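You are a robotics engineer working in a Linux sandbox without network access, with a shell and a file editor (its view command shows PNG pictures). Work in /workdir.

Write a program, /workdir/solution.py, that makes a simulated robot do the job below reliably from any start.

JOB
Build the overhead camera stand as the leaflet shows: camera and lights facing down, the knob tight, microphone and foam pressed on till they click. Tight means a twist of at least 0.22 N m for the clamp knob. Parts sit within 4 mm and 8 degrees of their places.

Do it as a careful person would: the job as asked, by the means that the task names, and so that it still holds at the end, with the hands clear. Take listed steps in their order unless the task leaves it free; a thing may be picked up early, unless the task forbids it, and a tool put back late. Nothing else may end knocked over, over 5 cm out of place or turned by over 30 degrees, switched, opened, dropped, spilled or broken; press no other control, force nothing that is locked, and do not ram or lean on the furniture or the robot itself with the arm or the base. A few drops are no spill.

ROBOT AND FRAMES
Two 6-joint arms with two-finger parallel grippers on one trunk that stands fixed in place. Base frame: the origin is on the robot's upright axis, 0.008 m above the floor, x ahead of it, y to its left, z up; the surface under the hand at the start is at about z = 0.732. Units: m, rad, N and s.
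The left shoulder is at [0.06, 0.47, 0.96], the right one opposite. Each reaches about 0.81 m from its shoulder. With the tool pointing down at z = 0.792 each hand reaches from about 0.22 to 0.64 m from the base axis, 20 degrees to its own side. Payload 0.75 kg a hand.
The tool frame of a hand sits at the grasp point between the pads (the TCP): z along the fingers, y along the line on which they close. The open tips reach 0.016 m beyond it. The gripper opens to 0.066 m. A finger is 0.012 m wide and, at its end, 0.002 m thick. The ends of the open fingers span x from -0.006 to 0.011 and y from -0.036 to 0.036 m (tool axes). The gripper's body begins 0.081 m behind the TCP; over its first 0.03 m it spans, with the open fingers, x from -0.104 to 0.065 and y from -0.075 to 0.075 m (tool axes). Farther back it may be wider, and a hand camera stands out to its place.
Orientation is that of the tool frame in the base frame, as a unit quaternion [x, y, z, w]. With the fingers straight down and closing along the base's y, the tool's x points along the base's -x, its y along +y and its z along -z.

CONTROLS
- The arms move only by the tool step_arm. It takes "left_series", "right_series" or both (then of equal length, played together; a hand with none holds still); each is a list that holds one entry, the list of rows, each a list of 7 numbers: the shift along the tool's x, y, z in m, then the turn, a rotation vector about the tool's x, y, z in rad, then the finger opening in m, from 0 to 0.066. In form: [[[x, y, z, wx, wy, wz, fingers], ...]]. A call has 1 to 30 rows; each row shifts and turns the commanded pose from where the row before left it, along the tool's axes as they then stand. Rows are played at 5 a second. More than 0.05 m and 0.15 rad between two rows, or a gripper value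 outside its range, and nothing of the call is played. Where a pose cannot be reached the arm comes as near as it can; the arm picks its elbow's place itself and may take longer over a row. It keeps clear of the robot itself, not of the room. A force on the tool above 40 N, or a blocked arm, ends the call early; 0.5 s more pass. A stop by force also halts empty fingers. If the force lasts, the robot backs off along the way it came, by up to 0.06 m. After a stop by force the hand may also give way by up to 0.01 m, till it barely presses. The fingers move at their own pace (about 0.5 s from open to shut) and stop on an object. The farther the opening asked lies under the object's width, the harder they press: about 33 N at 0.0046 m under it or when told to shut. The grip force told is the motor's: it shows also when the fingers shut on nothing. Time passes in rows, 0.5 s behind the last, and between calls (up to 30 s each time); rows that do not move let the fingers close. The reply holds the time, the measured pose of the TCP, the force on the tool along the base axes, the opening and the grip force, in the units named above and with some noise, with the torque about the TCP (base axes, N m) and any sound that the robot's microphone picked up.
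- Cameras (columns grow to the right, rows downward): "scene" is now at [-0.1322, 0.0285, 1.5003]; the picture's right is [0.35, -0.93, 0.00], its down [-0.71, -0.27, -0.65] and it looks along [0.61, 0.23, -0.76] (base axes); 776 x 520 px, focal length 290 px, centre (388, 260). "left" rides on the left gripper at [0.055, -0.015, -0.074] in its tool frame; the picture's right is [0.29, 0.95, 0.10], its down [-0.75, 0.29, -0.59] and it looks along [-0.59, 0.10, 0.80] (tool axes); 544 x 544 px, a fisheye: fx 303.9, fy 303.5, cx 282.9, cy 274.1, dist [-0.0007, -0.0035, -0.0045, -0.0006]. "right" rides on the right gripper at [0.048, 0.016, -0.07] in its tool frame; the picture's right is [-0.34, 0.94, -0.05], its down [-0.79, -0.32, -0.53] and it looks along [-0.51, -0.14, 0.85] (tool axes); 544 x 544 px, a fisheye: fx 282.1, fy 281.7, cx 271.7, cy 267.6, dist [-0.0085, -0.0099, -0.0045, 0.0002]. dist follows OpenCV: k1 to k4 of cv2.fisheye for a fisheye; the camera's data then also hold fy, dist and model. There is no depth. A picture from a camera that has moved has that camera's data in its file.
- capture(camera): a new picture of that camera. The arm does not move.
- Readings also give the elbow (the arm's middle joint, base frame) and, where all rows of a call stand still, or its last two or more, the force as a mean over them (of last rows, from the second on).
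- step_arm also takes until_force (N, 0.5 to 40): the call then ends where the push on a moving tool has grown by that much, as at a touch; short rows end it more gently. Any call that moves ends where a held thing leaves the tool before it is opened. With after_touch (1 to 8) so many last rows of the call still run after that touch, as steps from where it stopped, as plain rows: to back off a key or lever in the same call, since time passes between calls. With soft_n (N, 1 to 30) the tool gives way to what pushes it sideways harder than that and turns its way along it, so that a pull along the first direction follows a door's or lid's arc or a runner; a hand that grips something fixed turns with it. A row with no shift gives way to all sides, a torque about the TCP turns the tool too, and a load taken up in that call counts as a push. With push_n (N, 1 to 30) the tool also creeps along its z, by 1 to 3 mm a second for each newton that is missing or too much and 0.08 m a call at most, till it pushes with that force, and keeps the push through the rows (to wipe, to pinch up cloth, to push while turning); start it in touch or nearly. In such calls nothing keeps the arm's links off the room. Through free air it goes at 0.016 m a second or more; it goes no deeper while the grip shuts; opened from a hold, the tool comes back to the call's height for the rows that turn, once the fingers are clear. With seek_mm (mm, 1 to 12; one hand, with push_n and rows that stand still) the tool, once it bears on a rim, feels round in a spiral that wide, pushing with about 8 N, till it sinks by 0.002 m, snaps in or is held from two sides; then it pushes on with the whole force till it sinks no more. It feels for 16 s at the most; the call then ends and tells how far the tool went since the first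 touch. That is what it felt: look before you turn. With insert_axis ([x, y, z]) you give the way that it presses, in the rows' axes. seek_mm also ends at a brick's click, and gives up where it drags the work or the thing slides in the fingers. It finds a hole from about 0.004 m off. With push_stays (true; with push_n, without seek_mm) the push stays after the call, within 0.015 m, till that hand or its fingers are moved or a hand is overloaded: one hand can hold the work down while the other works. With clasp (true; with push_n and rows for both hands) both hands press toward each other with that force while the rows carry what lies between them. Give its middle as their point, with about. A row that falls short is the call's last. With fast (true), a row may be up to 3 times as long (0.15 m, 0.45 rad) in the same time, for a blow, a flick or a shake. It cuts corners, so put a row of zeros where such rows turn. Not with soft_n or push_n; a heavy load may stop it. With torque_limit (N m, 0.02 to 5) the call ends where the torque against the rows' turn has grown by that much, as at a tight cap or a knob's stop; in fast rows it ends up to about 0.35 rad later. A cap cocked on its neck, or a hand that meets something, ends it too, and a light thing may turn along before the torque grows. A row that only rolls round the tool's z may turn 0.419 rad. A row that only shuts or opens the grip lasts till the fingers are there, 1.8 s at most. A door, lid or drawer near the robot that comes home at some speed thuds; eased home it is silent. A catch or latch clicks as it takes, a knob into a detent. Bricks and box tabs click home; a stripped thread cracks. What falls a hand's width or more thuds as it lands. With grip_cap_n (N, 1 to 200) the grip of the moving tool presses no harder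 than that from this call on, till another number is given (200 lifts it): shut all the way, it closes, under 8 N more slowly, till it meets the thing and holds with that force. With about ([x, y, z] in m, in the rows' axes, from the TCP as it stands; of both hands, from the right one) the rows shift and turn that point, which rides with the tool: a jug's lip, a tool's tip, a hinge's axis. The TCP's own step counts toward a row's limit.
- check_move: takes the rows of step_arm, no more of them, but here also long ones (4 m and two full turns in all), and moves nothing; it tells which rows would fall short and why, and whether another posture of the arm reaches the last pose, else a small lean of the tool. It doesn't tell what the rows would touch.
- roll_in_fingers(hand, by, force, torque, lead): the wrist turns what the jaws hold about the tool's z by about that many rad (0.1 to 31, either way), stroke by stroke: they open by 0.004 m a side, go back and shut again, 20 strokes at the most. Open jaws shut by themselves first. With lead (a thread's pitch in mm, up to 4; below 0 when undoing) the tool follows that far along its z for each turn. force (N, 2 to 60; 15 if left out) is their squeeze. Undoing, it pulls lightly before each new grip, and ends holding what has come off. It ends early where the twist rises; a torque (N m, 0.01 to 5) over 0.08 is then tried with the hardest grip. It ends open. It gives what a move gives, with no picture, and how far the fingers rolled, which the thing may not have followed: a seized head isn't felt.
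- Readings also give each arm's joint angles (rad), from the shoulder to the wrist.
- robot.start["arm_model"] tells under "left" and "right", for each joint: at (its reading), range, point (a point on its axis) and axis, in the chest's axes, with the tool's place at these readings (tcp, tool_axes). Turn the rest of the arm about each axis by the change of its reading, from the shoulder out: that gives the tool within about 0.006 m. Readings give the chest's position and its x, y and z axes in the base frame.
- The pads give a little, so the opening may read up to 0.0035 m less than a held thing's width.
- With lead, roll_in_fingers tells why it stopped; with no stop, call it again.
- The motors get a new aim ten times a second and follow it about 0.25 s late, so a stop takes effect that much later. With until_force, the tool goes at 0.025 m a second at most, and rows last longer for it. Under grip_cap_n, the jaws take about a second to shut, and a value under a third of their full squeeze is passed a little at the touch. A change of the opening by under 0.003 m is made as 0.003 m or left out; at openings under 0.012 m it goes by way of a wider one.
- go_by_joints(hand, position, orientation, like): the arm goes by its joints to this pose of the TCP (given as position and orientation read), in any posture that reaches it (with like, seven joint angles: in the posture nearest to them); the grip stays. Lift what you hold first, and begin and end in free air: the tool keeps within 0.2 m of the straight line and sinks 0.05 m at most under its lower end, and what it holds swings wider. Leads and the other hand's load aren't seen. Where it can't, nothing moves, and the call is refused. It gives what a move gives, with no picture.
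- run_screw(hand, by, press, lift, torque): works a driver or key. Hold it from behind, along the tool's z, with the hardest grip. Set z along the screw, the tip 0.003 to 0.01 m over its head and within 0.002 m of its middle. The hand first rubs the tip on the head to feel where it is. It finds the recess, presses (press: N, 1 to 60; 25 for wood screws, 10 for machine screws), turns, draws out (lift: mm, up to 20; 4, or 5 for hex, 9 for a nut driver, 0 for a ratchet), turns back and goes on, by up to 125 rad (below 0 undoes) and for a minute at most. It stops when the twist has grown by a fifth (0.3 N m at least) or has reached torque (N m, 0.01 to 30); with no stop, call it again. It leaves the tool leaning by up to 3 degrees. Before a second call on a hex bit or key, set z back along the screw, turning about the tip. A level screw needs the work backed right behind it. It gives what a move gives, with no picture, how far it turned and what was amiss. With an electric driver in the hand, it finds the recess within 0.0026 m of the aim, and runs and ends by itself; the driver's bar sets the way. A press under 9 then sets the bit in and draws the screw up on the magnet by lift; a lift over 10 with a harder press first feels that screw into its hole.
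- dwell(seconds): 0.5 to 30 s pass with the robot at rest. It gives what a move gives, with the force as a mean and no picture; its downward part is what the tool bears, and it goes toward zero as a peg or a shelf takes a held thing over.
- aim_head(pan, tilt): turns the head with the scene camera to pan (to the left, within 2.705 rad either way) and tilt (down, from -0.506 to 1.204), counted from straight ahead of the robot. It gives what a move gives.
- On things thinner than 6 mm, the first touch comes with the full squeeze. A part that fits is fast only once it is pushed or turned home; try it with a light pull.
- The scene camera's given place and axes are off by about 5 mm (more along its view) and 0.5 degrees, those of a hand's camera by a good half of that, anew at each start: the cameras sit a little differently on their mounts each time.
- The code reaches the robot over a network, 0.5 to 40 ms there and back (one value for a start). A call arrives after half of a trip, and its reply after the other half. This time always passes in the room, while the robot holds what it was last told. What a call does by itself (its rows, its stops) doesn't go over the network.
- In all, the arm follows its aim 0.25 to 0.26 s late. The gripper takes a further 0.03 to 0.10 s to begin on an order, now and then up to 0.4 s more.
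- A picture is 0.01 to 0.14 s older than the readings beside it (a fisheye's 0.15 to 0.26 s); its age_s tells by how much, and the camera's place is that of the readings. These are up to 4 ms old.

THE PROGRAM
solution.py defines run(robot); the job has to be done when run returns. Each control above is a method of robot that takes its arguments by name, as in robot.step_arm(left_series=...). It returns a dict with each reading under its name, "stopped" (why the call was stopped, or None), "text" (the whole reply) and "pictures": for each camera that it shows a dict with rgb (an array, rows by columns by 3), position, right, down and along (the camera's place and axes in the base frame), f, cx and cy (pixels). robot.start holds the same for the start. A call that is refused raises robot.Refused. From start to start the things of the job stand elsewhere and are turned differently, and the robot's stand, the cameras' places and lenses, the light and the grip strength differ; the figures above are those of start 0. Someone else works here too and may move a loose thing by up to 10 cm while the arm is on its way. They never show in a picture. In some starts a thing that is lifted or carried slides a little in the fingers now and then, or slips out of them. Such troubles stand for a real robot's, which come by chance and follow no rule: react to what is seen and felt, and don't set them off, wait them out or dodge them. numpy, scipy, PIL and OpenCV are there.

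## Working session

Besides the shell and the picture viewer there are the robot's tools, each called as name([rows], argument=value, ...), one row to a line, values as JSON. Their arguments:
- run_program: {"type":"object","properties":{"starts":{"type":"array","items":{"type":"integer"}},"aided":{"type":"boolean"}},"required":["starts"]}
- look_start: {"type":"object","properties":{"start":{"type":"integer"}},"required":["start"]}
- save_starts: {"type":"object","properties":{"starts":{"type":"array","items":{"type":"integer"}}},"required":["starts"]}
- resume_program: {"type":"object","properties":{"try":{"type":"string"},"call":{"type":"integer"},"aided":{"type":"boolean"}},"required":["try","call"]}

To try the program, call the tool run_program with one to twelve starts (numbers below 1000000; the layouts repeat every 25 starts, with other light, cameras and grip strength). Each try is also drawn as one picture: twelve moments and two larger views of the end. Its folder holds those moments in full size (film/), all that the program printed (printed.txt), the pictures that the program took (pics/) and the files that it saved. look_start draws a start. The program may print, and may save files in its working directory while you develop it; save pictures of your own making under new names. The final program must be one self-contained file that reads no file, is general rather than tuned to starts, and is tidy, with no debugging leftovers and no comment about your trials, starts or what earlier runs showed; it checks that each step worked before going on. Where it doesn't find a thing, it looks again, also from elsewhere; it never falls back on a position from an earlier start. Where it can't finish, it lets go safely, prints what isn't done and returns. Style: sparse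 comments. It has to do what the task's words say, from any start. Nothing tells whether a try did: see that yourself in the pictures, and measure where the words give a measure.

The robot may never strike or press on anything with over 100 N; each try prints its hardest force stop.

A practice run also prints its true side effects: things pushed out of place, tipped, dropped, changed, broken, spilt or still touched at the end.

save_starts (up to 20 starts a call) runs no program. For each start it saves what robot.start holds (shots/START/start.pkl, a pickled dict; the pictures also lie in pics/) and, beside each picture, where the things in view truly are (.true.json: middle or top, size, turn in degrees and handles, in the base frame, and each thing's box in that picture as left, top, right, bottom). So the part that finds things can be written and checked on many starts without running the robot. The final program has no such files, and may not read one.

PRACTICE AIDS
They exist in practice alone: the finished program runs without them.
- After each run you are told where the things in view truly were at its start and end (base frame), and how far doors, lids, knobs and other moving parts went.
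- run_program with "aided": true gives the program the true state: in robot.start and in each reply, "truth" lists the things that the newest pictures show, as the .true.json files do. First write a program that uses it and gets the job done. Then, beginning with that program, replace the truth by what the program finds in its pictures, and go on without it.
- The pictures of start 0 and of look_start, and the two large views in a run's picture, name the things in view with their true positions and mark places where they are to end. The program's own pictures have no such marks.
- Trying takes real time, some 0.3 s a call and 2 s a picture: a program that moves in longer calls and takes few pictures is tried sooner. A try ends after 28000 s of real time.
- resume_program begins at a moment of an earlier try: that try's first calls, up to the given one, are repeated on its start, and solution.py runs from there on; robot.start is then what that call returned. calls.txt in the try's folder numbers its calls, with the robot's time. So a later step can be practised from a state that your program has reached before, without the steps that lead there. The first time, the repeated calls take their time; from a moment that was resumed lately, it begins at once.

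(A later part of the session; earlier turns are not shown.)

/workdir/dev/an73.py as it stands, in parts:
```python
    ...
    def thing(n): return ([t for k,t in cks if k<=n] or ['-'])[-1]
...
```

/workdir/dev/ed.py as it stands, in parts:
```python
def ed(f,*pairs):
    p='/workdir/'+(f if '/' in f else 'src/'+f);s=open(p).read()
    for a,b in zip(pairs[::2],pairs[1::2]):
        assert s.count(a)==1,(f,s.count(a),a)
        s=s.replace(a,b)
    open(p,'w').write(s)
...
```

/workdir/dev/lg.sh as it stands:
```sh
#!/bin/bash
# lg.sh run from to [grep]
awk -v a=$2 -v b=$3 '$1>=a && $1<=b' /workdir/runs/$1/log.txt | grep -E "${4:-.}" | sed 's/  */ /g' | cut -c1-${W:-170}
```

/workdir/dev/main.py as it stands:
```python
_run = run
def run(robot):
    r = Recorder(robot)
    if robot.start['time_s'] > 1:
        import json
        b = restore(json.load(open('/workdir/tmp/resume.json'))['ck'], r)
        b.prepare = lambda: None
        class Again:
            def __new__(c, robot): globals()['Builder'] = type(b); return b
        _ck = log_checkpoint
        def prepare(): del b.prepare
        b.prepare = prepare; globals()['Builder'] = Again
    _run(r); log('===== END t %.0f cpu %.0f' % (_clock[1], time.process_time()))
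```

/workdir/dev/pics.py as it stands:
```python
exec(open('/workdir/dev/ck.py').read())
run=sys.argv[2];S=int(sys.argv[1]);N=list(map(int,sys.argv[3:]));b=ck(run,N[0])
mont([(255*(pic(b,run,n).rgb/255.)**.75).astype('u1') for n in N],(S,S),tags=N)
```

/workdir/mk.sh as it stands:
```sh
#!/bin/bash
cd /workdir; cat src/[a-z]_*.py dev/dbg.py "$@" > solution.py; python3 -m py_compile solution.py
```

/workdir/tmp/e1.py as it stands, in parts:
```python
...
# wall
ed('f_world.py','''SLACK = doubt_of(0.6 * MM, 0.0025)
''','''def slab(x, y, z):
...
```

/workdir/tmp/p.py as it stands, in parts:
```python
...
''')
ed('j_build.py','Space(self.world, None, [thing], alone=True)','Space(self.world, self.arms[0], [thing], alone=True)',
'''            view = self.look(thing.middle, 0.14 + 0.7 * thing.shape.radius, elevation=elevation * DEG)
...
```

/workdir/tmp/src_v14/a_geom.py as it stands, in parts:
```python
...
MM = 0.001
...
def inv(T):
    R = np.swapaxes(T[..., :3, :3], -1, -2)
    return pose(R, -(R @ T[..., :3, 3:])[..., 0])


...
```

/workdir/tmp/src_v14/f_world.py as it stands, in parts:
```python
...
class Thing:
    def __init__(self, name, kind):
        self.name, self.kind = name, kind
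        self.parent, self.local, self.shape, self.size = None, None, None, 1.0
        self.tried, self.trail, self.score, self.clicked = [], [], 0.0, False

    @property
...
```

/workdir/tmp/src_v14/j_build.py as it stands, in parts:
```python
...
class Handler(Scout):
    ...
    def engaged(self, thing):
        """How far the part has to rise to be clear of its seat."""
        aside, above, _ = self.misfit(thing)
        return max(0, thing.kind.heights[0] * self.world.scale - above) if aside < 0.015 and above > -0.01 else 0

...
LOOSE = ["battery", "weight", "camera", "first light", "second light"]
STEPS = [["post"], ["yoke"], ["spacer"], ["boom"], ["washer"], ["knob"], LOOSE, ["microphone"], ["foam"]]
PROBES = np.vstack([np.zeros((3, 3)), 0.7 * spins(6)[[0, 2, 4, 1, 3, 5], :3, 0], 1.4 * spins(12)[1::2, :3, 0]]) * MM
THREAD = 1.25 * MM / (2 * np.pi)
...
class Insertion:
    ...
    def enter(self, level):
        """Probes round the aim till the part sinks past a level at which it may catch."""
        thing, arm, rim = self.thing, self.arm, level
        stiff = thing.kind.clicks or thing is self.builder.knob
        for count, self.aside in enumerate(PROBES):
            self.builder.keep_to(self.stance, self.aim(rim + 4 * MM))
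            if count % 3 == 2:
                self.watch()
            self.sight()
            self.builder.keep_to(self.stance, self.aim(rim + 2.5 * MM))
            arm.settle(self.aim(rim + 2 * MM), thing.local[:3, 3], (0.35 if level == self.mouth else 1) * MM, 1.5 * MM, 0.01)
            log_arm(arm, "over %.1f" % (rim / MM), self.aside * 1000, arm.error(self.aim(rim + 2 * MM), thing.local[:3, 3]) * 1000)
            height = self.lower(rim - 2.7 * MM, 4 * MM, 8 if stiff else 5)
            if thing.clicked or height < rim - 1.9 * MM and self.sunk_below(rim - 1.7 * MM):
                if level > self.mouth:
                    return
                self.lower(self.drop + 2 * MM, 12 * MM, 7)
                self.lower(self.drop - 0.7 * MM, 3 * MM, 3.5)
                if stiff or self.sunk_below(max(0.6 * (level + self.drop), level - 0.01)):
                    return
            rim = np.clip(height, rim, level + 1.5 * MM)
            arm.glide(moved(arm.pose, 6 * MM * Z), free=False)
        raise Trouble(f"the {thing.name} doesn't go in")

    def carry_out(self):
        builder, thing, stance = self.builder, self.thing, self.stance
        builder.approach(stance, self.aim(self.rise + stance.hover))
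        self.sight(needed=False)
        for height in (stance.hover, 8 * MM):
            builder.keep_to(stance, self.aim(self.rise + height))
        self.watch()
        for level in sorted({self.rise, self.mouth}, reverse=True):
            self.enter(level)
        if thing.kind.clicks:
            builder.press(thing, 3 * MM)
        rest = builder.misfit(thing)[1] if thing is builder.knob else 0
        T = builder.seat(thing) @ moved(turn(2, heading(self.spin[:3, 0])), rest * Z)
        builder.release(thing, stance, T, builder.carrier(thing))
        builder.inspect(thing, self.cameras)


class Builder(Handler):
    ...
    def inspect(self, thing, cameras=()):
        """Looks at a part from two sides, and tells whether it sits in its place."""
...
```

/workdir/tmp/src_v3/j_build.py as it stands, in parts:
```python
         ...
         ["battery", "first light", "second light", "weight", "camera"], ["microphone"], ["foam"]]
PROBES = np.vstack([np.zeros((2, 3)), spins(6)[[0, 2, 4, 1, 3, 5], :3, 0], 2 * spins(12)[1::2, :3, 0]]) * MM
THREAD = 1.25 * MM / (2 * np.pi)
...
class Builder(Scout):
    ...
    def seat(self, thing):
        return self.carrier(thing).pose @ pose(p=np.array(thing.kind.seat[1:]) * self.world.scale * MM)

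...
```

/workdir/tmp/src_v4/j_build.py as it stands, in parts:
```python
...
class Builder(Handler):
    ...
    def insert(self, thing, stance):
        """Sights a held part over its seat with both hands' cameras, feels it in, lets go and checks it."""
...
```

View /workdir/tmp/a.png

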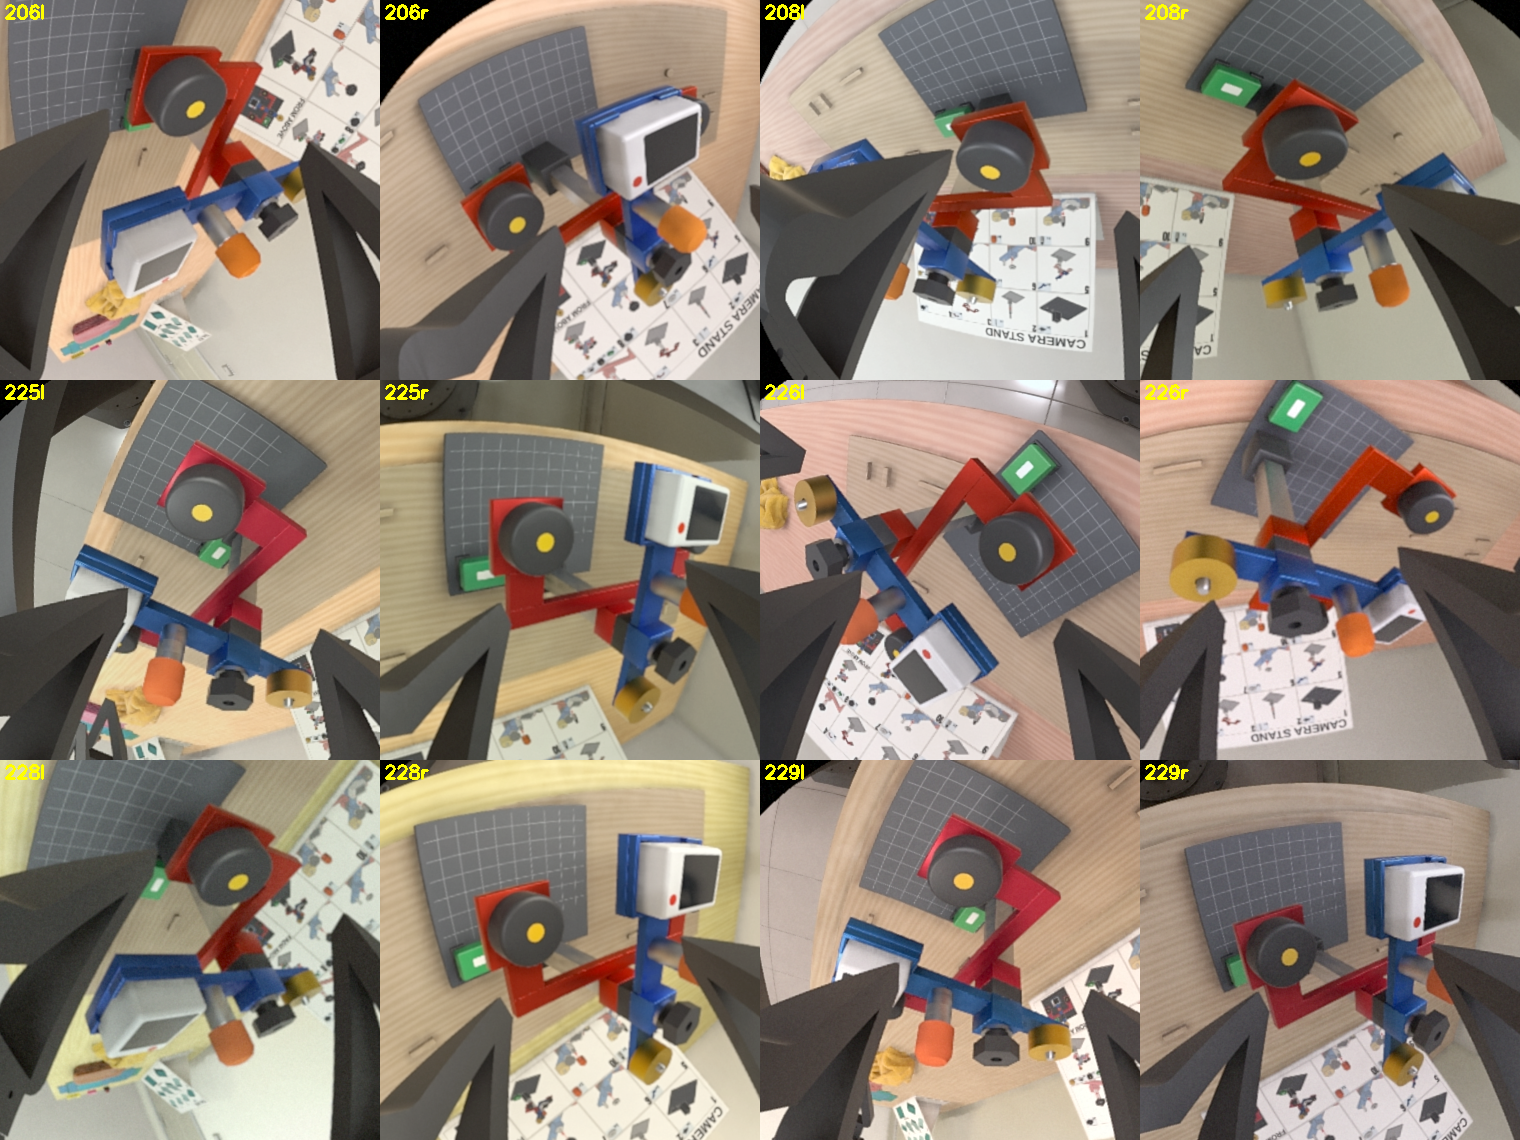

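View /workdir/tmp/b.png

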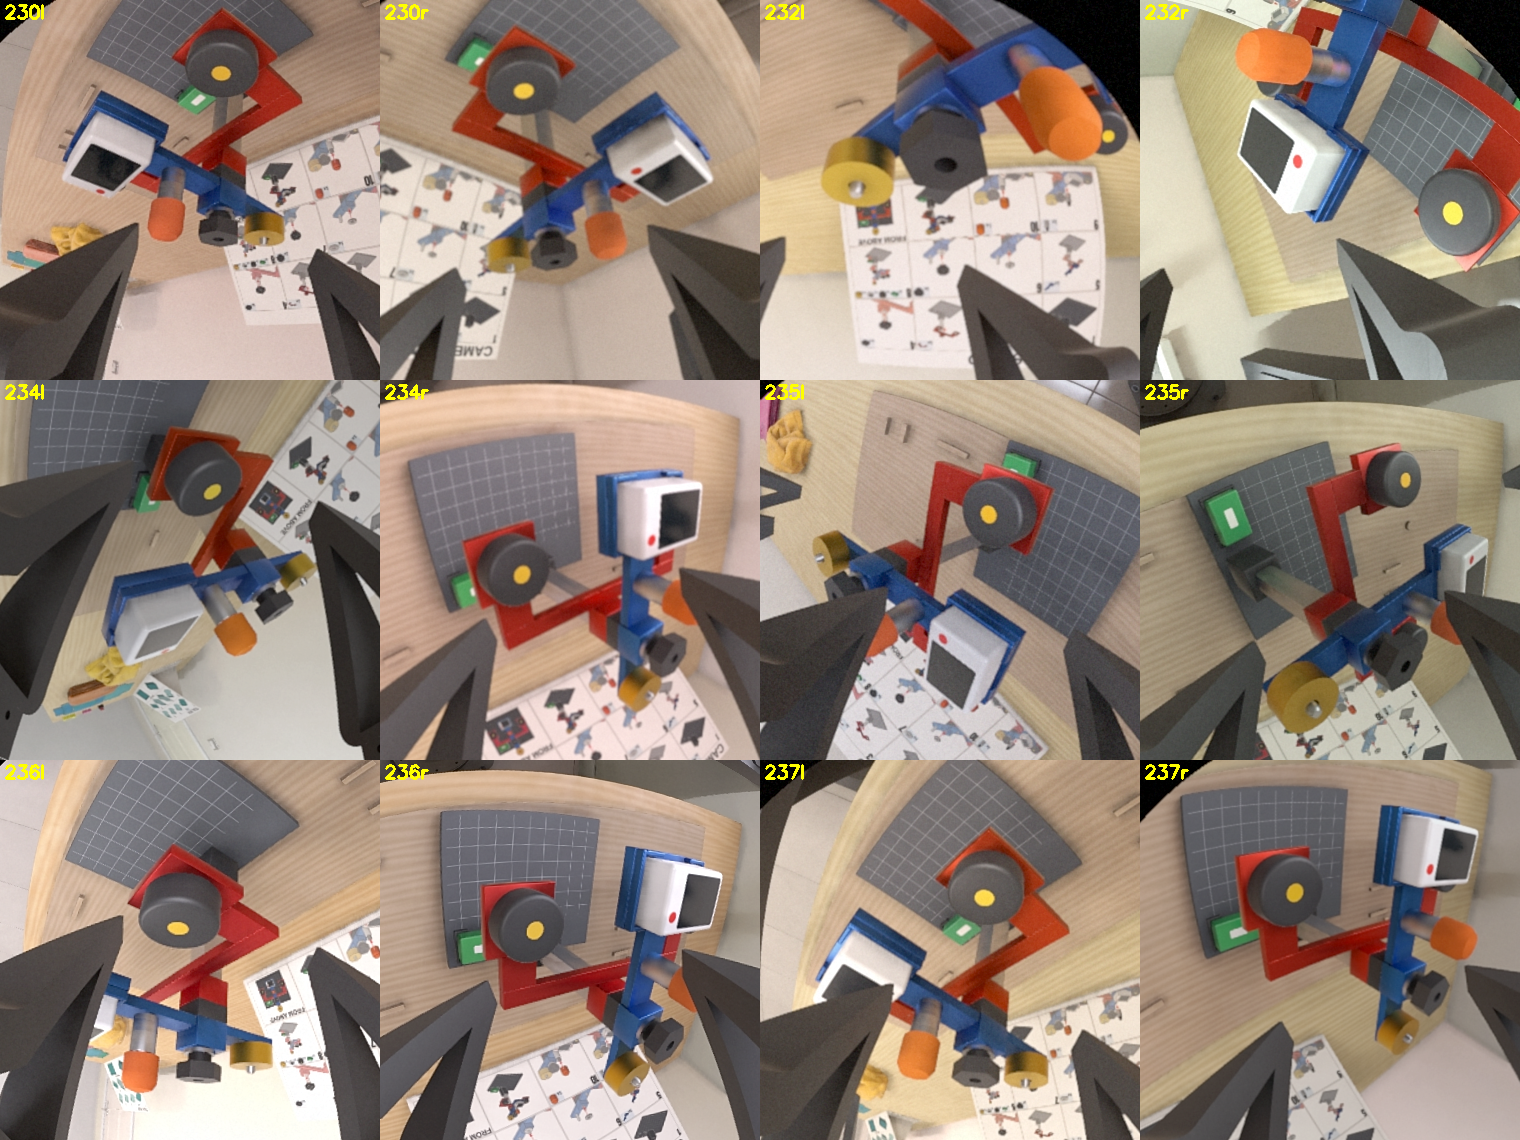

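```bash
cd /workdir && W=170 dev/lg.sh 062_start226 1045 1070 | head -70; python3 dev/pics.py 500 062_start226 1047 1053 1058 1059 1066 1072; W=190 dev/lg.sh 062_start226 1475 1530 'plan|misfit|entered|TROUBLE|in hand' | head -30
```

```text
1047 r over 4.9 [0.000 0.000 0.000] [0.3 -0.2 -0.8 1.8 7.5 -0.2] F [1.3 3.0 -0.8] w 29.3 
1048 r h 3.7 [-1.9 -2.2 -3.3 -9.4 8.6 -4.2] F [-0.100 0.200 0.100] w 29.3 
1049 r h 1.2 [-0.3 0.8 -0.2 4.4 2.2 0.6] F [-2.2 -6.2 1.7] w 29.3 
1051 see 619 r battery track ok 0.73 n127 s0 [-0.3 0.1 -0.1 2.0 6.6 -5.2]
1051 see 620 r base track ok 0.72 n438 s2 [-0.1 0.3 -0.0 0.1 -0.4 0.8]
1051 see 621 r post track ok 0.79 n33 s1 [-0.3 0.1 -0.1 -0.5 -0.3 1.0]
1051 see 622 r yoke track ok 0.82 n25 s0 [-0.2 0.0 0.1 -0.1 0.0 -0.5]
1051 see 623 r spacer track BAD 0.08 n7 s0 [-0.2 0.0 0.1 0.0 -0.1 0.3]
1051 see 624 r boom track BAD 0.08 n24 s0 [-0.3 -0.0 0.1 0.1 -0.2 0.6]
1051 entered 0.8 1.2 0.8
1052 r h -0.8 [-0.1 0.1 -1.0 1.3 2.3 -1.7] F [2.6 7.3 -2.2] w 29.3 
1054 see 625 r battery track ok 0.76 n120 s1 [0.4 0.1 0.0 5.6 3.1 -0.5]
1054 see 626 r base track ok 0.73 n429 s2 [-0.1 -0.0 -0.4 0.8 -1.0 0.3]
1054 see 627 r post track ok 0.80 n33 s0 [-0.2 0.0 -0.1 -0.1 -0.1 0.3]
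1054 see 628 r yoke track ok 0.81 n25 s0 [-0.2 0.0 0.1 -0.0 -0.0 -0.4]
1054 see 629 r boom track BAD 0.07 n22 s0 [-0.3 0.0 0.1 -0.1 -0.3 -0.1]
1054 entered 0.3 0.4 0.5
1059 see 630 r base track ok 0.75 n620 s0 [-0.1 0.1 0.1 0.0 0.8 0.2]
1059 see 631 r post track ok 0.82 n44 s0 [-0.3 -0.0 -0.2 0.5 -0.2 0.6]
1059 see 632 r yoke track ok 0.73 n77 s0 [-0.6 -0.0 -0.1 -0.6 -0.3 -2.5]
1059 see 633 r spacer track ok 0.92 n20 s0 [-0.3 0.1 0.1 -1.4 -0.5 4.5]
1059 see 634 r boom track ok 0.69 n126 s0 [-0.1 -0.0 0.2 -1.0 1.0 -1.3]
1059 see 635 r washer track ok 0.92 n10 s1 [0.1 -0.1 0.3 -0.7 -1.8 1.0]
1059 see 636 r knob track ok 0.75 n111 s1 [-0.5 -0.6 0.1 -1.5 1.1 -3.1]
1059 see 637 r battery track ok 0.79 n147 s16 [0.7 1.7 1.4 -92.3 5.3 -5.9]
1060 see 638 l base track ok 0.61 n800 s0 [-0.3 0.2 -0.1 0.1 0.6 -1.5]
1060 see 639 l post track ok 0.78 n66 s0 [-0.3 0.2 -0.1 0.5 -0.8 -1.2]
1060 see 640 l yoke track ok 0.74 n377 s0 [-0.2 0.4 0.2 0.1 -1.3 4.5]
1060 see 641 l spacer track ok 0.95 n20 s1 [-0.2 0.4 0.2 -1.7 0.9 -13.6]
1060 see 642 l boom track ok 0.84 n262 s0 [-0.2 0.2 0.1 1.2 -1.8 2.2]
1060 see 643 l battery track ok 0.68 n86 s5 [-1.0 0.2 0.1 -25.1 2.7 9.9]
1060 misfit battery 0.5 1.7 6.7
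1067 see 644 l base track ok 0.70 n738 s0 [-0.1 0.1 0.2 -0.1 1.5 0.5]
1067 see 645 l post track ok 0.67 n19 s0 [-0.3 0.1 -0.1 0.1 -0.0 0.8]
1067 see 646 l yoke track ok 0.54 n183 s1 [-1.0 0.3 -0.2 -0.2 0.1 -1.1]
1067 see 647 l boom track ok 0.92 n41 s1 [-0.1 -0.3 -0.0 2.9 -1.2 4.7]
1067 see 648 l battery track ok 0.85 n181 s2 [-0.2 0.1 -0.6 -10.1 -6.0 6.4]
1067 misfit battery 0.4 1.4 7.3
1475 in hand vs plan [-0.2 -0.1 -0.1 -4.1 4.0 -8.7]
1475 plan battery ((right [0.373 0.013 0.767] lean 61 w 47 14.5))
1496 entered 0.9 1.3 0.4
1500 entered 0.7 -0.2 0.7
1506 misfit battery 0.6 0.4 0.8
1506 misfit battery 0.6 0.4 0.8
1527 misfit weight 303.3 -197.7 1.6
1527 plan weight ((left [0.389 0.240 0.748] lean 30 w 36 1.4) (left [0.389 -0.062 0.949] lean 31 w 36 1.7))
```

View /workdir/tmp/a.png

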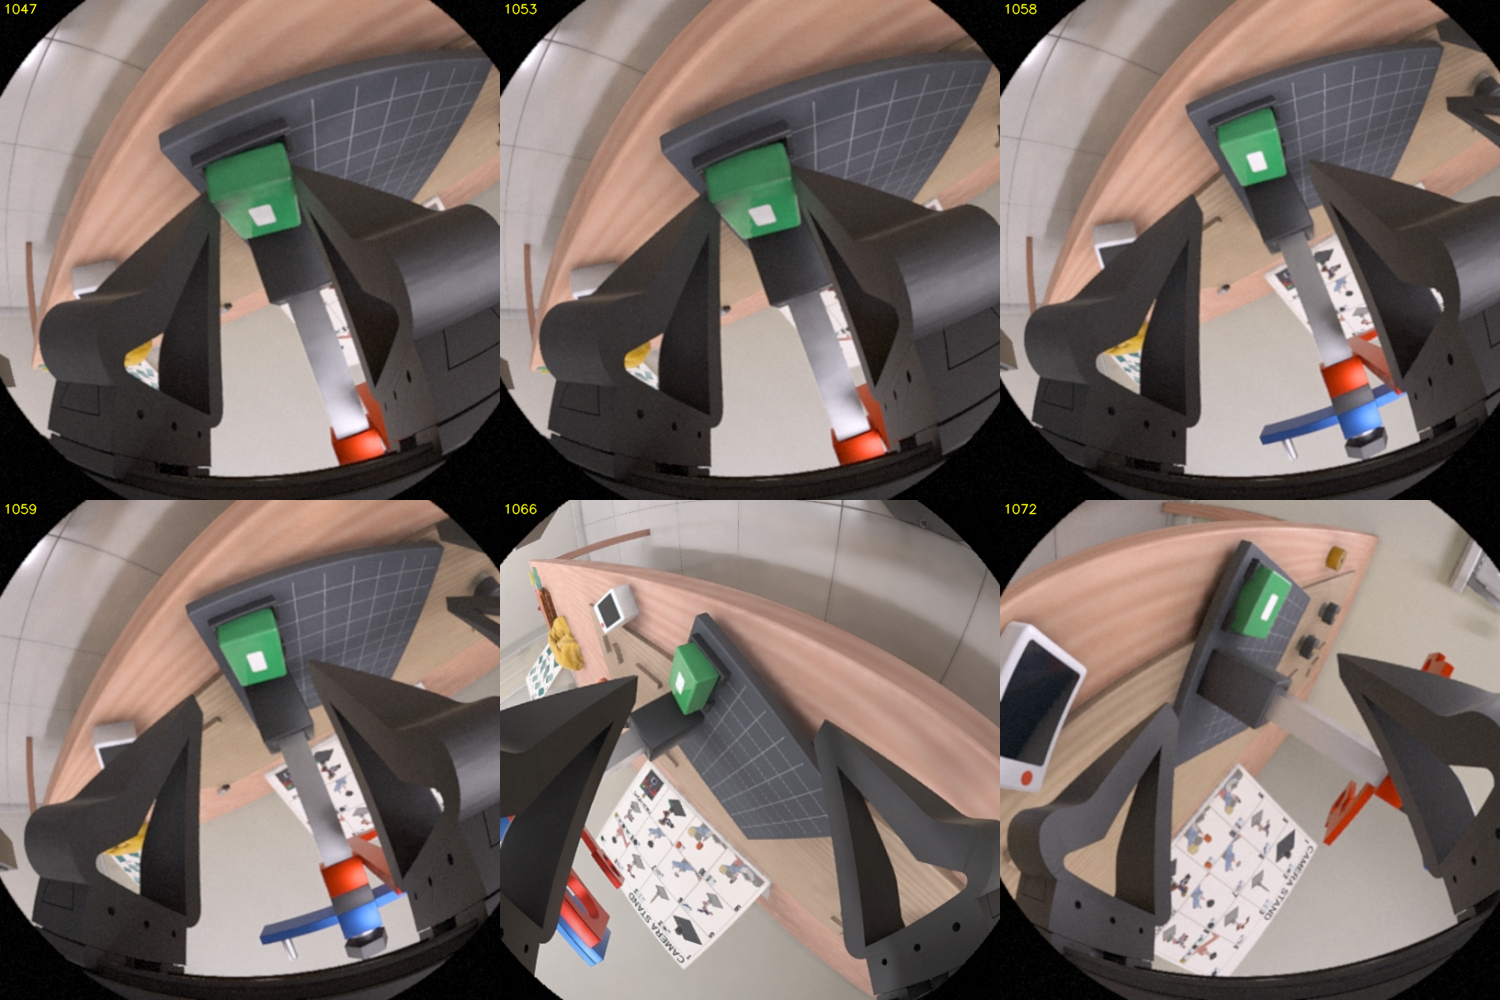

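```bash
cd /workdir && python3 - <<'E'
import sys; sys.path.insert(0,'dev')
from ed import ed
ed('f_world.py',
'''        self.tried, self.trail, self.score, self.clicked = [], [], 0.0, False
''','''        self.tried, self.trail, self.score, self.clicked, self.nudge = [], [], 0.0, False, np.zeros(3)
''')
ed('j_build.py',
'PROBES = np.vstack([np.zeros((3, 3)),','PROBES = np.vstack([np.zeros((2, 3)),',
'enumerate(PROBES):','enumerate([thing.nudge, *PROBES]):',
'''        builder.inspect(thing, self.cameras)

''','''        if not builder.inspect(thing, self.cameras) and thing.known and builder.engaged(thing):
            self.shun_rim()

    def shun_rim(self):
        """A part that rests on a rim leans away from it, so the next aim is shifted that way."""
        up = (inv(self.builder.seat(self.thing)) @ self.thing.pose)[:3, 2]
        self.thing.nudge = np.clip(self.thing.nudge + 5 * MM * up[2] * up * [1, 1, 0], -1.5 * MM, 1.5 * MM)

''')
E
grep -n '"battery"' -A3 src/c_parts.py; echo "Thing.nudge = np.zeros(3)" >> dev/dbg.py
cat > dev/main_b.py <<'E'
LOOSE[:] = ["battery"]; STEPS[-2:] = [[], []]
E
cat dev/main.py >> dev/main_b.py; ./mk.sh dev/main_b.py; echo '{"ck": "/workdir/runs/062_start226/ck/1011.pkl"}' > tmp/resume.json; ls runs/062_start226/ck
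```

```text
235:    "battery": Kind(draw_battery, "green", ("base", 62, 0, 13.8), 5.2, 2,
236-                    [((0, 0, 11), Y, 32, 2), ((0, 0, 12), X, 50, 2)] + [((x, 0, 13), Y, 32, 2) for x in (-16, 16)]
237-                    + [((0, y, 13), X, 50, 2) for y in (-10, 10)], tips=True),
238-    "first light": Kind(draw_puck, "dark", ("yoke", 80, -75, -2.2), 9.5, 0, PUCK_GRIPS),
1011.pkl
102.pkl
1085.pkl
1156.pkl
1225.pkl
1296.pkl
1375.pkl
1415.pkl
1434.pkl
1517.pkl
1582.pkl
1638.pkl
169.pkl
1716.pkl
1771.pkl
1854.pkl
1919.pkl
247.pkl
336.pkl
377.pkl
450.pkl
512.pkl
567.pkl
67.pkl
925.pkl
```

resume_program(try="062_start226", call=1011)

```text
start 226: the simulator could not run this start; take another
```

```bash
cd /workdir; ls runs | tail -3; ls runs/063* 2>/dev/null; tail -5 runs/063*/log.txt runs/063*/printed.txt runs/063*/calls.txt 2>/dev/null | cut -c1-200; free -m
```

```text
062_start237
063_start226
replay
printed.txt
solution.py
               total        used        free      shared  buff/cache   available
Mem:            3983         374        3612          13         242        3609
Swap:              0           0           0
```

```bash
cd /workdir && rm -f tmp/resume.json && ./mk.sh dev/main.py
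```

```text
(no output)
```

run_program(starts=[226,251])

```text
start 226: the program ran to its end; ended at 3164 s after 2098 calls; force stops 0; side effects: stand lamp1 on the floor; picture: runs/064_start226/film.png
truly, at the start (base frame, m): stand base middle [0.455, 0.028, 0.789], turned 146.0 degrees; post middle [0.625, 0.028, 0.766], turned -36.0 degrees; lamp yoke middle [0.645, 0.285, 0.774], turned 71.0 degrees; spacer block middle [0.603, 0.391, 0.764], turned -67.0 degrees; boom middle [0.494, -0.14, 0.779], turned -89.0 degrees; washer middle [0.55, 0.261, 0.765], turned 80.0 degrees; counterweight middle [0.39, 0.239, 0.758], turned 79.0 degrees; camera middle [0.342, -0.145, 0.763], turned -68.0 degrees; puck light middle [0.528, 0.197, 0.77], turned 54.0 degrees; puck light middle [0.489, 0.257, 0.77], turned 109.0 degrees; spare battery middle [0.356, -0.26, 0.764], turned -50.0 degrees; clamp knob middle [0.368, 0.18, 0.759], turned -30.0 degrees; microphone middle [0.628, -0.346, 0.765], turned 105.0 degrees; foam windshield middle [0.552, -0.414, 0.761], turned 165.0 degrees; camera stand board middle [0.554, 0.035, 0.757], turned -98.0 degrees
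truly, at the end (base frame, m): stand base middle [0.454, 0.028, 0.789], turned 146.0 degrees; post middle [0.419, -0.02, 0.873], turned -124.0 degrees; lamp yoke middle [0.44, 0.012, 0.92], turned 146.0 degrees; spacer block middle [0.417, -0.02, 0.936], turned -125.0 degrees; boom middle [0.431, 0.001, 0.958], turned 145.0 degrees; washer middle [0.416, -0.02, 0.965], turned 33.0 degrees; counterweight middle [0.387, -0.063, 0.958], turned -87.0 degrees; camera middle [0.47, 0.057, 0.96], turned 145.0 degrees; puck light middle [0.715, -0.056, 0.763], turned 80.0 degrees; spare battery middle [0.372, 0.012, 0.777], turned 146.0 degrees; clamp knob middle [0.416, -0.02, 0.976], turned -118.0 degrees; microphone middle [0.442, 0.017, 0.969], turned 180.0 degrees; foam windshield middle [0.441, 0.017, 0.988], turned -151.0 degrees
Stopped: the first light isn't mounted: no grasp brings it to its place.
Not done: first light, second light.

start 251: the program ran to its end; ended at 3290 s after 2222 calls; force stops 0; side effects: none; picture: runs/064_start251/film.png
truly, at the start (base frame, m): stand base middle [0.455, 0.027, 0.789], turned 146.0 degrees; post middle [0.625, 0.028, 0.766], turned -36.0 degrees; lamp yoke middle [0.645, 0.285, 0.774], turned 71.0 degrees; spacer block middle [0.603, 0.391, 0.764], turned -67.0 degrees; boom middle [0.494, -0.14, 0.779], turned -89.0 degrees; washer middle [0.55, 0.261, 0.765], turned 79.0 degrees; counterweight middle [0.39, 0.239, 0.758], turned 79.0 degrees; camera middle [0.342, -0.145, 0.763], turned -68.0 degrees; puck light middle [0.528, 0.197, 0.77], turned 54.0 degrees; puck light middle [0.489, 0.257, 0.77], turned 109.0 degrees; spare battery middle [0.356, -0.26, 0.764], turned -50.0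 degrees; clamp knob middle [0.369, 0.18, 0.759], turned -30.0 degrees; microphone middle [0.628, -0.346, 0.765], turned 105.0 degrees; foam windshield middle [0.552, -0.414, 0.761], turned 165.0 degrees; camera stand board middle [0.554, 0.035, 0.757], turned -98.0 degrees
truly, at the end (base frame, m): stand base middle [0.453, 0.028, 0.789], turned 146.0 degrees; post middle [0.418, -0.02, 0.873], turned -124.0 degrees; lamp yoke middle [0.439, 0.012, 0.92], turned 145.0 degrees; spacer block middle [0.417, -0.02, 0.936], turned -125.0 degrees; boom middle [0.431, 0.0, 0.958], turned 145.0 degrees; washer middle [0.415, -0.02, 0.965], turned 112.0 degrees; counterweight middle [0.386, -0.063, 0.958], turned -114.0 degrees; camera middle [0.47, 0.056, 0.96], turned 145.0 degrees; puck light middle [0.519, -0.005, 0.922], turned 114.0 degrees; puck light middle [0.187, 0.026, 0.059], turned 45.0 degrees; spare battery middle [0.372, 0.012, 0.776], turned 146.0 degrees; clamp knob middle [0.416, -0.02, 0.976], turned 19.0 degrees; microphone middle [0.626, -0.346, 0.765], turned -176.0 degrees; foam windshield middle [0.552, -0.414, 0.761], turned 165.0 degrees
Stopped: the first light isn't mounted: it can't be found.
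Not done: first light, microphone, foam.
```

```bash
cd /workdir && cp tmp/final_v14.py solution.py && python3 dev/sum.py '064*' | cut -c1-400; for r in runs/064*; do echo $r; grep -E "misfit battery|plan battery|TROUBLE" $r/log.txt | cut -c1-150 | uniq | head -40; done
```

```text
226: post@67 @102x1 yoke@167x2 spac@245x2 boom@318 @359x2 wash@427x1 knob@494x1 tigh@550 batt@901x1 @990x1 @1065x1 @1141x1 @1216x1 weig@1259x1 came@1314 @1368x1 firs@1431x1 seco@1483x4 micr@1632x1[1679 thud;1680 thud, thud, thud, thud;1686 snap]F21 foam@1692x1[1746 snap] firs@1956[1964 nograsp] @1966[1974 nograsp] @1976[1984 nograsp] @1986[1994 nograsp] @1996[2004 nograsp] @2006[2014 nograsp] @201
251: post@59 @101x1 yoke@165x2 spac@243x2 boom@312 @349x2 wash@417x1 knob@470x1 tigh@532 batt@876x1 weig@930x1 came@989 @1048x1 firs@1108x1 seco@1167x15[1523 noin] @1528x1[1559 thud, thud] @1588x1 firs@1864 @2042 END@2222 t 3290 cpu 406
runs/064_start226
911   misfit battery 273.0 -11.1 18.3
911 plan battery ((right [0.355 -0.259 0.755] lean 22 w 30 0.6) (right [0.372 0.013 0.769] lean 32 w 30 6))
928 plan battery ((right [0.372 0.013 0.769] lean 32 w 30 6.4))
965   misfit battery 0.3 1.0 7.7
972   misfit battery 0.7 1.2 9.0
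978   misfit battery 1.2 1.4 10.5
984   misfit battery 1.1 1.4 10.2
990   misfit battery 1.1 1.4 10.4
990 plan battery ((right [0.374 0.014 0.768] lean 33 w 30 5.2) (right [0.373 0.013 0.769] lean 32 w 30 5.9))
990   misfit battery 1.1 1.4 10.4
1005 plan battery ((right [0.373 0.013 0.769] lean 32 w 30 8.3))
1040   misfit battery 0.7 1.3 7.3
1047   misfit battery 0.5 1.3 8.1
1053   misfit battery 0.6 1.5 11.5
1059   misfit battery 0.2 1.5 9.9
1065   misfit battery 0.2 1.5 10.1
1065 plan battery ((right [0.373 0.013 0.769] lean 32 w 30 6.4) (right [0.373 0.013 0.769] lean 32 w 30 5.9))
1065   misfit battery 0.2 1.5 10.1
1081 plan battery ((right [0.373 0.013 0.769] lean 32 w 30 7.2))
1116   misfit battery 0.7 0.9 7.2
1123   misfit battery 0.7 0.9 8.0
1129   misfit battery 0.9 1.1 11.4
1135   misfit battery 0.5 1.1 9.7
1141   misfit battery 0.5 1.1 9.9
1141 plan battery ((right [0.374 0.013 0.768] lean 32 w 30 6.7) (right [0.373 0.013 0.769] lean 32 w 30 5.9))
1141   misfit battery 0.5 1.1 9.9
1159 plan battery ((right [0.373 0.013 0.769] lean 32 w 30 6.2))
1191   misfit battery 0.6 1.0 6.8
1198   misfit battery 0.4 1.1 7.5
1204   misfit battery 0.4 1.3 8.9
1210   misfit battery 0.3 1.3 8.8
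1216   misfit battery 0.3 1.3 8.9
1216 plan battery ((right [0.373 0.013 0.768] lean 32 w 30 6) (right [0.373 0.013 0.769] lean 32 w 30 5.7))
1216   misfit battery 0.3 1.3 8.9
1232 plan battery ((right [0.373 0.013 0.769] lean 32 w 30 6.2))
1259   misfit battery 0.7 0.3 4.2
1624   misfit battery 0.2 0.1 5.5
1764   misfit battery 0.2 0.1 5.3
1964 TROUBLE no grasp brings it to its place
1974 TROUBLE no grasp brings it to its place
runs/064_start251
886   misfit battery 271.9 -11.6 18.7
886 plan battery ((right [0.355 -0.259 0.755] lean 23 w 30 0.6) (right [0.373 0.012 0.770] lean 32 w 30 6.3))
900 plan battery ((right [0.373 0.012 0.770] lean 32 w 30 7.3))
930   misfit battery 0.6 -0.0 2.4
1523 TROUBLE the second light doesn't go in
1664   misfit battery 0.1 0.0 3.2
```

```bash
cd /workdir && W=150 dev/lg.sh 064_start226 1655 1690 'over|r h|l h|press|thud|entered|plan|snap' | head -40; echo; W=150 dev/lg.sh 064_start251 1167 1260 'over|r h|l h|press|thud|entered|plan|base track|yoke track' | head -70; echo;  W=150 dev/lg.sh 064_start251 1528 1565 'over|r h|l h|press|thud|entered|plan|base track|yoke track' | head -40; python3 dev/pics.py 500 064_start226 1665 1675 1677 1681 1689 1690; cp tmp/a.png tmp/b.png;  python3 dev/pics.py 500 064_start251 1205 1210 1548 1551 1556 1560
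```

```text
1660 in hand vs plan [-4.1 0.4 -0.5 -27.8 12.1 8.8]
1660 plan microphone ((right [0.443 0.019 0.950] lean 77 w 17 11))
1674 r over 9.4 [0.000 0.000 0.000] [-0.1 -0.2 -0.6 -2.4 2.8 -1.5] F [0.1 -1.7 -1.3] w 14.8 
1675 r h 8.0 [0.1 0.3 1.8 6.9 0.1 0.8] F [-1.8 -4.1 1.5] w 14.8 
1677 entered 0.9 6.3 0.4
1678 r h 1.0 [0.6 -0.6 -0.4 3.4 0.1 -2.1] F [1.7 5.6 -0.3] w 14.8 
1679 EVENT thud None
1679 r h -1.6 [-1.4 -0.5 -2.6 -4.3 8.7 -0.2] F [-0.7 0.8 2.7] w 14.8 thud
1680 EVENT thud, thud, thud, thud None
1680 r h -3.6 [-0.7 -1.0 -4.6 -1.7 11.7 -1.3] F [-1.2 -3.1 4.0] w 14.8 thud, thud, thud, thud
1681 r press [1.2 1.0 12.1] F [-1.5 -6.3 5.0] w 14.8 
1682 r press [1.4 0.9 10.2] F [-1.4 -1.8 7.5] w 14.8 
1683 r press [1.6 0.7 11.3] F [-0.2 0.8 13.0] w 14.8 
1684 r press [1.5 0.6 12.5] F [-0.9 -1.5 15.5] w 14.8 
1685 r press [1.3 -0.1 12.2] F [0.1 -0.9 17.5] w 14.8 
1686 EVENT snap None
1686 r press [0.8 -1.2 11.2] F [-2.4 -2.2 20.8] w 14.5 snap

1167 see 760 r base track ok 0.64 n671 s1 [-0.6 -0.3 -0.1 -1.2 0.6 -2.5]
1167 see 762 r yoke track ok 0.68 n206 s1 [0.1 -0.8 -0.2 2.2 -1.3 9.9]
1174 see 771 l base track ok 0.82 n529 s1 [-0.1 -0.5 0.1 0.2 -0.6 1.8]
1178 see 773 l base track ok 0.74 n842 s1 [0.1 -0.2 -0.2 -0.6 -1.8 -1.0]
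1178 plan second light ((left [0.528 0.198 0.754] lean 30 w 38 0.9) (left [0.521 -0.002 0.908] lean 31 w 38 7.3))
1192 in hand vs plan [-0.4 1.2 -0.8 4.2 -1.4 5.1]
1192 plan second light ((left [0.521 -0.002 0.908] lean 31 w 38 7.4))
1196 see 780 l base track ok 0.69 n202 s1 [-0.9 0.5 -0.1 0.1 0.5 -1.6]
1196 see 781 l yoke track ok 0.78 n42 s0 [0.3 0.3 -0.3 -0.1 0.5 -3.5]
1203 see 790 l base track ok 0.71 n230 s0 [-0.2 -0.1 -0.1 -0.2 -0.2 1.1]
1203 see 791 l yoke track ok 0.92 n47 s0 [0.1 0.1 -0.1 1.0 -0.2 -0.2]
1204 see 796 r base track ok 0.70 n470 s0 [0.0 0.1 -0.1 0.5 -0.4 0.3]
1204 see 798 r yoke track ok 0.65 n171 s0 [-0.0 0.1 0.0 1.0 1.6 0.5]
1209 l over 8.9 [0.000 0.000 0.000] [-0.2 -0.1 0.3 -1.0 -0.6 -1.6] F [3.3 -4.5 -0.1] w 34.9 
1210 l h 6.6 [0.1 -0.3 -1.4 -0.4 -0.1 -3.8] F [6.0 -5.7 0.0] w 34.9 
1211 l h 4.6 [-1.1 0.7 0.8 7.1 2.5 -9.3] F [1.1 -1.7 2.4] w 34.9 
1213 see 804 l base track ok 0.74 n223 s1 [0.2 0.1 0.0 0.0 -1.0 -0.1]
1213 see 805 l yoke track ok 0.52 n55 s8 [-0.3 -0.3 -0.2 -0.5 -1.4 -0.9]
1213 entered 0.1 3.6 0.1
1214 l h 1.0 [-0.9 0.5 -2.9 3.6 3.5 -6.3] F [-1.1 0.2 1.6] w 34.9 
1215 l h -1.0 [-2.4 0.2 -3.0 6.6 6.7 -8.8] F [-1.5 1.1 2.4] w 34.9 
1216 l h -1.0 [-1.9 -0.7 -2.3 4.4 4.5 -9.4] F [-0.5 0.6 1.9] w 34.9 
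1217 l h -3.0 [-3.3 -0.5 -3.4 8.7 9.2 -12.8] F [2.1 -0.7 5.1] w 34.9 
1219 see 810 l base track ok 0.66 n245 s3 [-0.1 -0.3 0.1 0.0 -0.7 -1.5]
1219 see 811 l yoke track BAD 0.04 n52 s0 [0.0 0.0 -0.0 0.1 0.1 -0.1]
1219 entered 3.3 0.2 0.5
1223 see 816 l base track ok 0.73 n234 s0 [0.1 0.5 -0.0 0.1 -0.1 1.6]
1223 see 817 l yoke track ok 0.95 n42 s1 [0.7 0.4 -0.0 -0.4 3.2 -1.1]
1224 see 822 r base track ok 0.70 n474 s1 [0.1 -0.5 -0.1 0.2 0.2 -0.4]
1224 see 824 r yoke track ok 0.64 n171 s1 [-0.1 0.1 0.1 0.7 -0.1 0.8]
1233 l over 8.9 [0.000 0.000 0.000] [-0.2 -0.7 -2.0 3.1 3.8 0.6] F [5.7 -4.9 -0.6] w 34.9 
1234 l h 8.9 [1.1 0.1 0.7 -3.3 -0.2 0.6] F [-4.1 4.9 -1.5] w 34.9 
1235 l h 5.2 [0.2 0.5 -1.2 1.1 2.4 1.1] F [-0.3 -1.9 3.8] w 34.9 
1236 l h 3.2 [-1.7 0.2 -1.0 4.2 7.1 -1.9] F [-1.5 -0.6 2.9] w 34.9 
1238 see 830 l base track ok 0.70 n233 s1 [-0.3 -0.1 -0.2 -0.0 0.3 -0.8]
1238 see 831 l yoke track BAD 0.26 n59 s11 [-0.7 -0.0 0.4 -0.8 -0.6 0.1]
1238 entered 1.5 3.7 0.3
1239 l h 1.0 [-0.5 -0.6 -3.0 -1.4 5.1 -2.7] F [4.3 -4.1 1.5] w 34.9 
1240 l h -1.5 [-1.9 -0.6 -4.7 3.8 9.2 -6.9] F [0.3 -1.7 4.1] w 34.9 
1241 l h -4.0 [-3.6 -0.1 -4.8 9.1 15.6 -8.5] F [3.4 -2.8 8.2] w 34.9 
1242 l h -1.7 [-2.9 -0.4 -3.2 3.8 12.3 -5.1] F [-2.7 2.7 0.2] w 34.9 
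1243 l h -4.2 [-3.0 -0.8 -4.3 2.6 12.6 -6.0] F [-1.1 1.3 3.2] w 34.9 
1244 l h -6.7 [-3.2 0.3 -6.6 5.5 16.2 -6.1] F [2.0 -1.7 5.9] w 34.9 
1246 see 836 l base track ok 0.67 n242 s2 [0.3 0.1 0.2 0.6 -1.2 -0.7]
1246 see 837 l yoke track BAD 0.06 n55 s0 [-0.0 0.0 -0.0 0.0 -0.2 0.3]
1246 entered 3.7 -0.7 0.9
1252 see 842 l base track ok 0.71 n237 s0 [0.2 -0.1 -0.1 -0.3 0.0 1.1]
1252 see 843 l yoke track ok 0.69 n43 s2 [0.2 -0.0 -0.5 0.7 -1.8 -6.4]
1253 see 848 r base track ok 0.62 n430 s1 [0.1 0.5 0.4 -1.1 -0.8 0.6]
1253 see 850 r yoke track ok 0.58 n273 s1 [0.0 -0.5 -0.1 0.6 -1.5 0.3]
1254 l over 8.9 [0.000 0.000 0.000] [0.0 0.2 -0.3 -2.8 -4.5 0.9] F [6.2 -4.4 0.6] w 34.9 
1255 l h 7.2 [0.1 0.3 -2.4 2.0 2.0 -0.9] F [6.1 -6.3 0.9] w 34.9 
1256 l h 5.2 [-1.6 1.4 -1.3 11.9 7.0 -4.4] F [-1.0 0.0 3.5] w 34.9 
1257 l h 3.2 [-1.0 0.9 -3.7 2.3 6.2 4.6] F [-5.4 4.2 -1.3] w 34.9 
1258 l h 0.7 [-2.9 1.2 -5.4 12.4 14.4 -5.6] F [5.3 -4.8 4.7] w 34.9 
1260 see 861 l base track ok 0.72 n218 s1 [-0.1 -0.2 0.1 -0.2 -0.3 0.1]
1260 see 862 l yoke track BAD 0.12 n42 s1 [0.2 0.1 -0.0 -0.2 0.4 0.7]
1260 entered 2.8 5.4 1.4

1528 plan second light ((left [0.520 -0.004 0.908] lean 31 w 38 8.2))
1535 see 1165 l base track ok 0.65 n232 s0 [0.3 -0.0 0.1 0.1 -0.0 2.8]
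1535 see 1166 l yoke track ok 0.77 n26 s1 [0.3 0.4 0.1 -1.9 1.0 -4.0]
1542 see 1174 l base track ok 0.67 n237 s0 [-0.1 -0.2 0.2 -0.3 -0.3 0.3]
1542 see 1175 l yoke track ok 0.95 n38 s0 [-0.0 0.1 -0.1 0.3 -1.1 1.0]
1543 see 1180 r base track ok 0.71 n477 s1 [-0.5 -0.2 0.0 0.2 1.2 -3.1]
1543 see 1182 r yoke track ok 0.64 n184 s2 [-0.5 0.2 -0.0 0.2 -0.5 1.5]
1546 l over 9.0 [0.000 0.000 0.000] [0.3 0.1 0.2 -2.5 -1.4 1.3] F [-2.1 0.9 -0.2] w 34.9 
1547 l h 6.7 [0.1 0.3 -2.0 0.6 0.6 -1.7] F [7.0 -5.0 0.6] w 34.9 
1548 l h 4.7 [-2.3 0.4 -1.1 9.4 5.2 -5.9] F [2.2 -2.2 3.4] w 34.9 
1550 see 1188 l base track ok 0.70 n228 s1 [-0.2 -0.2 0.1 0.0 -0.1 -0.4]
1550 see 1189 l yoke track BAD 0.08 n46 s0 [0.0 0.0 0.0 -0.2 0.0 0.3]
1550 entered 2.1 5.3 0.3
1551 l h 1.0 [-0.2 1.3 -5.2 8.9 5.3 -5.0] F [5.6 -6.0 0.9] w 34.9 
1552 l h -1.5 [-2.6 1.4 -6.9 14.9 13.3 -6.8] F [1.2 -0.8 4.9] w 34.9 
1553 l h -4.0 [-3.1 1.4 -9.1 15.5 16.3 -4.6] F [0.6 0.9 5.9] w 34.9 
1554 l h 2.1 [0.4 2.0 -4.3 5.8 7.6 -3.3] F [-3.2 3.4 -0.2] w 34.9 
1555 l h -0.4 [-2.5 1.1 -5.7 14.8 9.8 -7.0] F [1.1 -1.9 3.4] w 34.9 
1557 see 1194 l base track ok 0.71 n229 s0 [0.0 0.0 0.2 0.2 -0.5 -0.4]
1557 see 1195 l yoke track BAD 0.11 n44 s1 [0.2 0.0 0.0 -0.2 0.3 0.8]
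1557 entered 2.7 5.0 0.8
1559 EVENT thud, thud None
1562 see 1199 l base track ok 0.72 n321 s0 [-0.3 -0.4 0.2 0.1 0.7 -0.8]
1562 see 1201 l yoke track ok 0.92 n115 s0 [-0.1 -0.0 0.1 0.4 -2.4 -1.9]
1563 see 1211 r base track ok 0.71 n471 s0 [0.3 0.1 0.0 0.4 0.9 -0.7]
1563 see 1213 r yoke track ok 0.74 n158 s1 [-0.4 0.3 0.2 -2.0 1.7 0.9]
```

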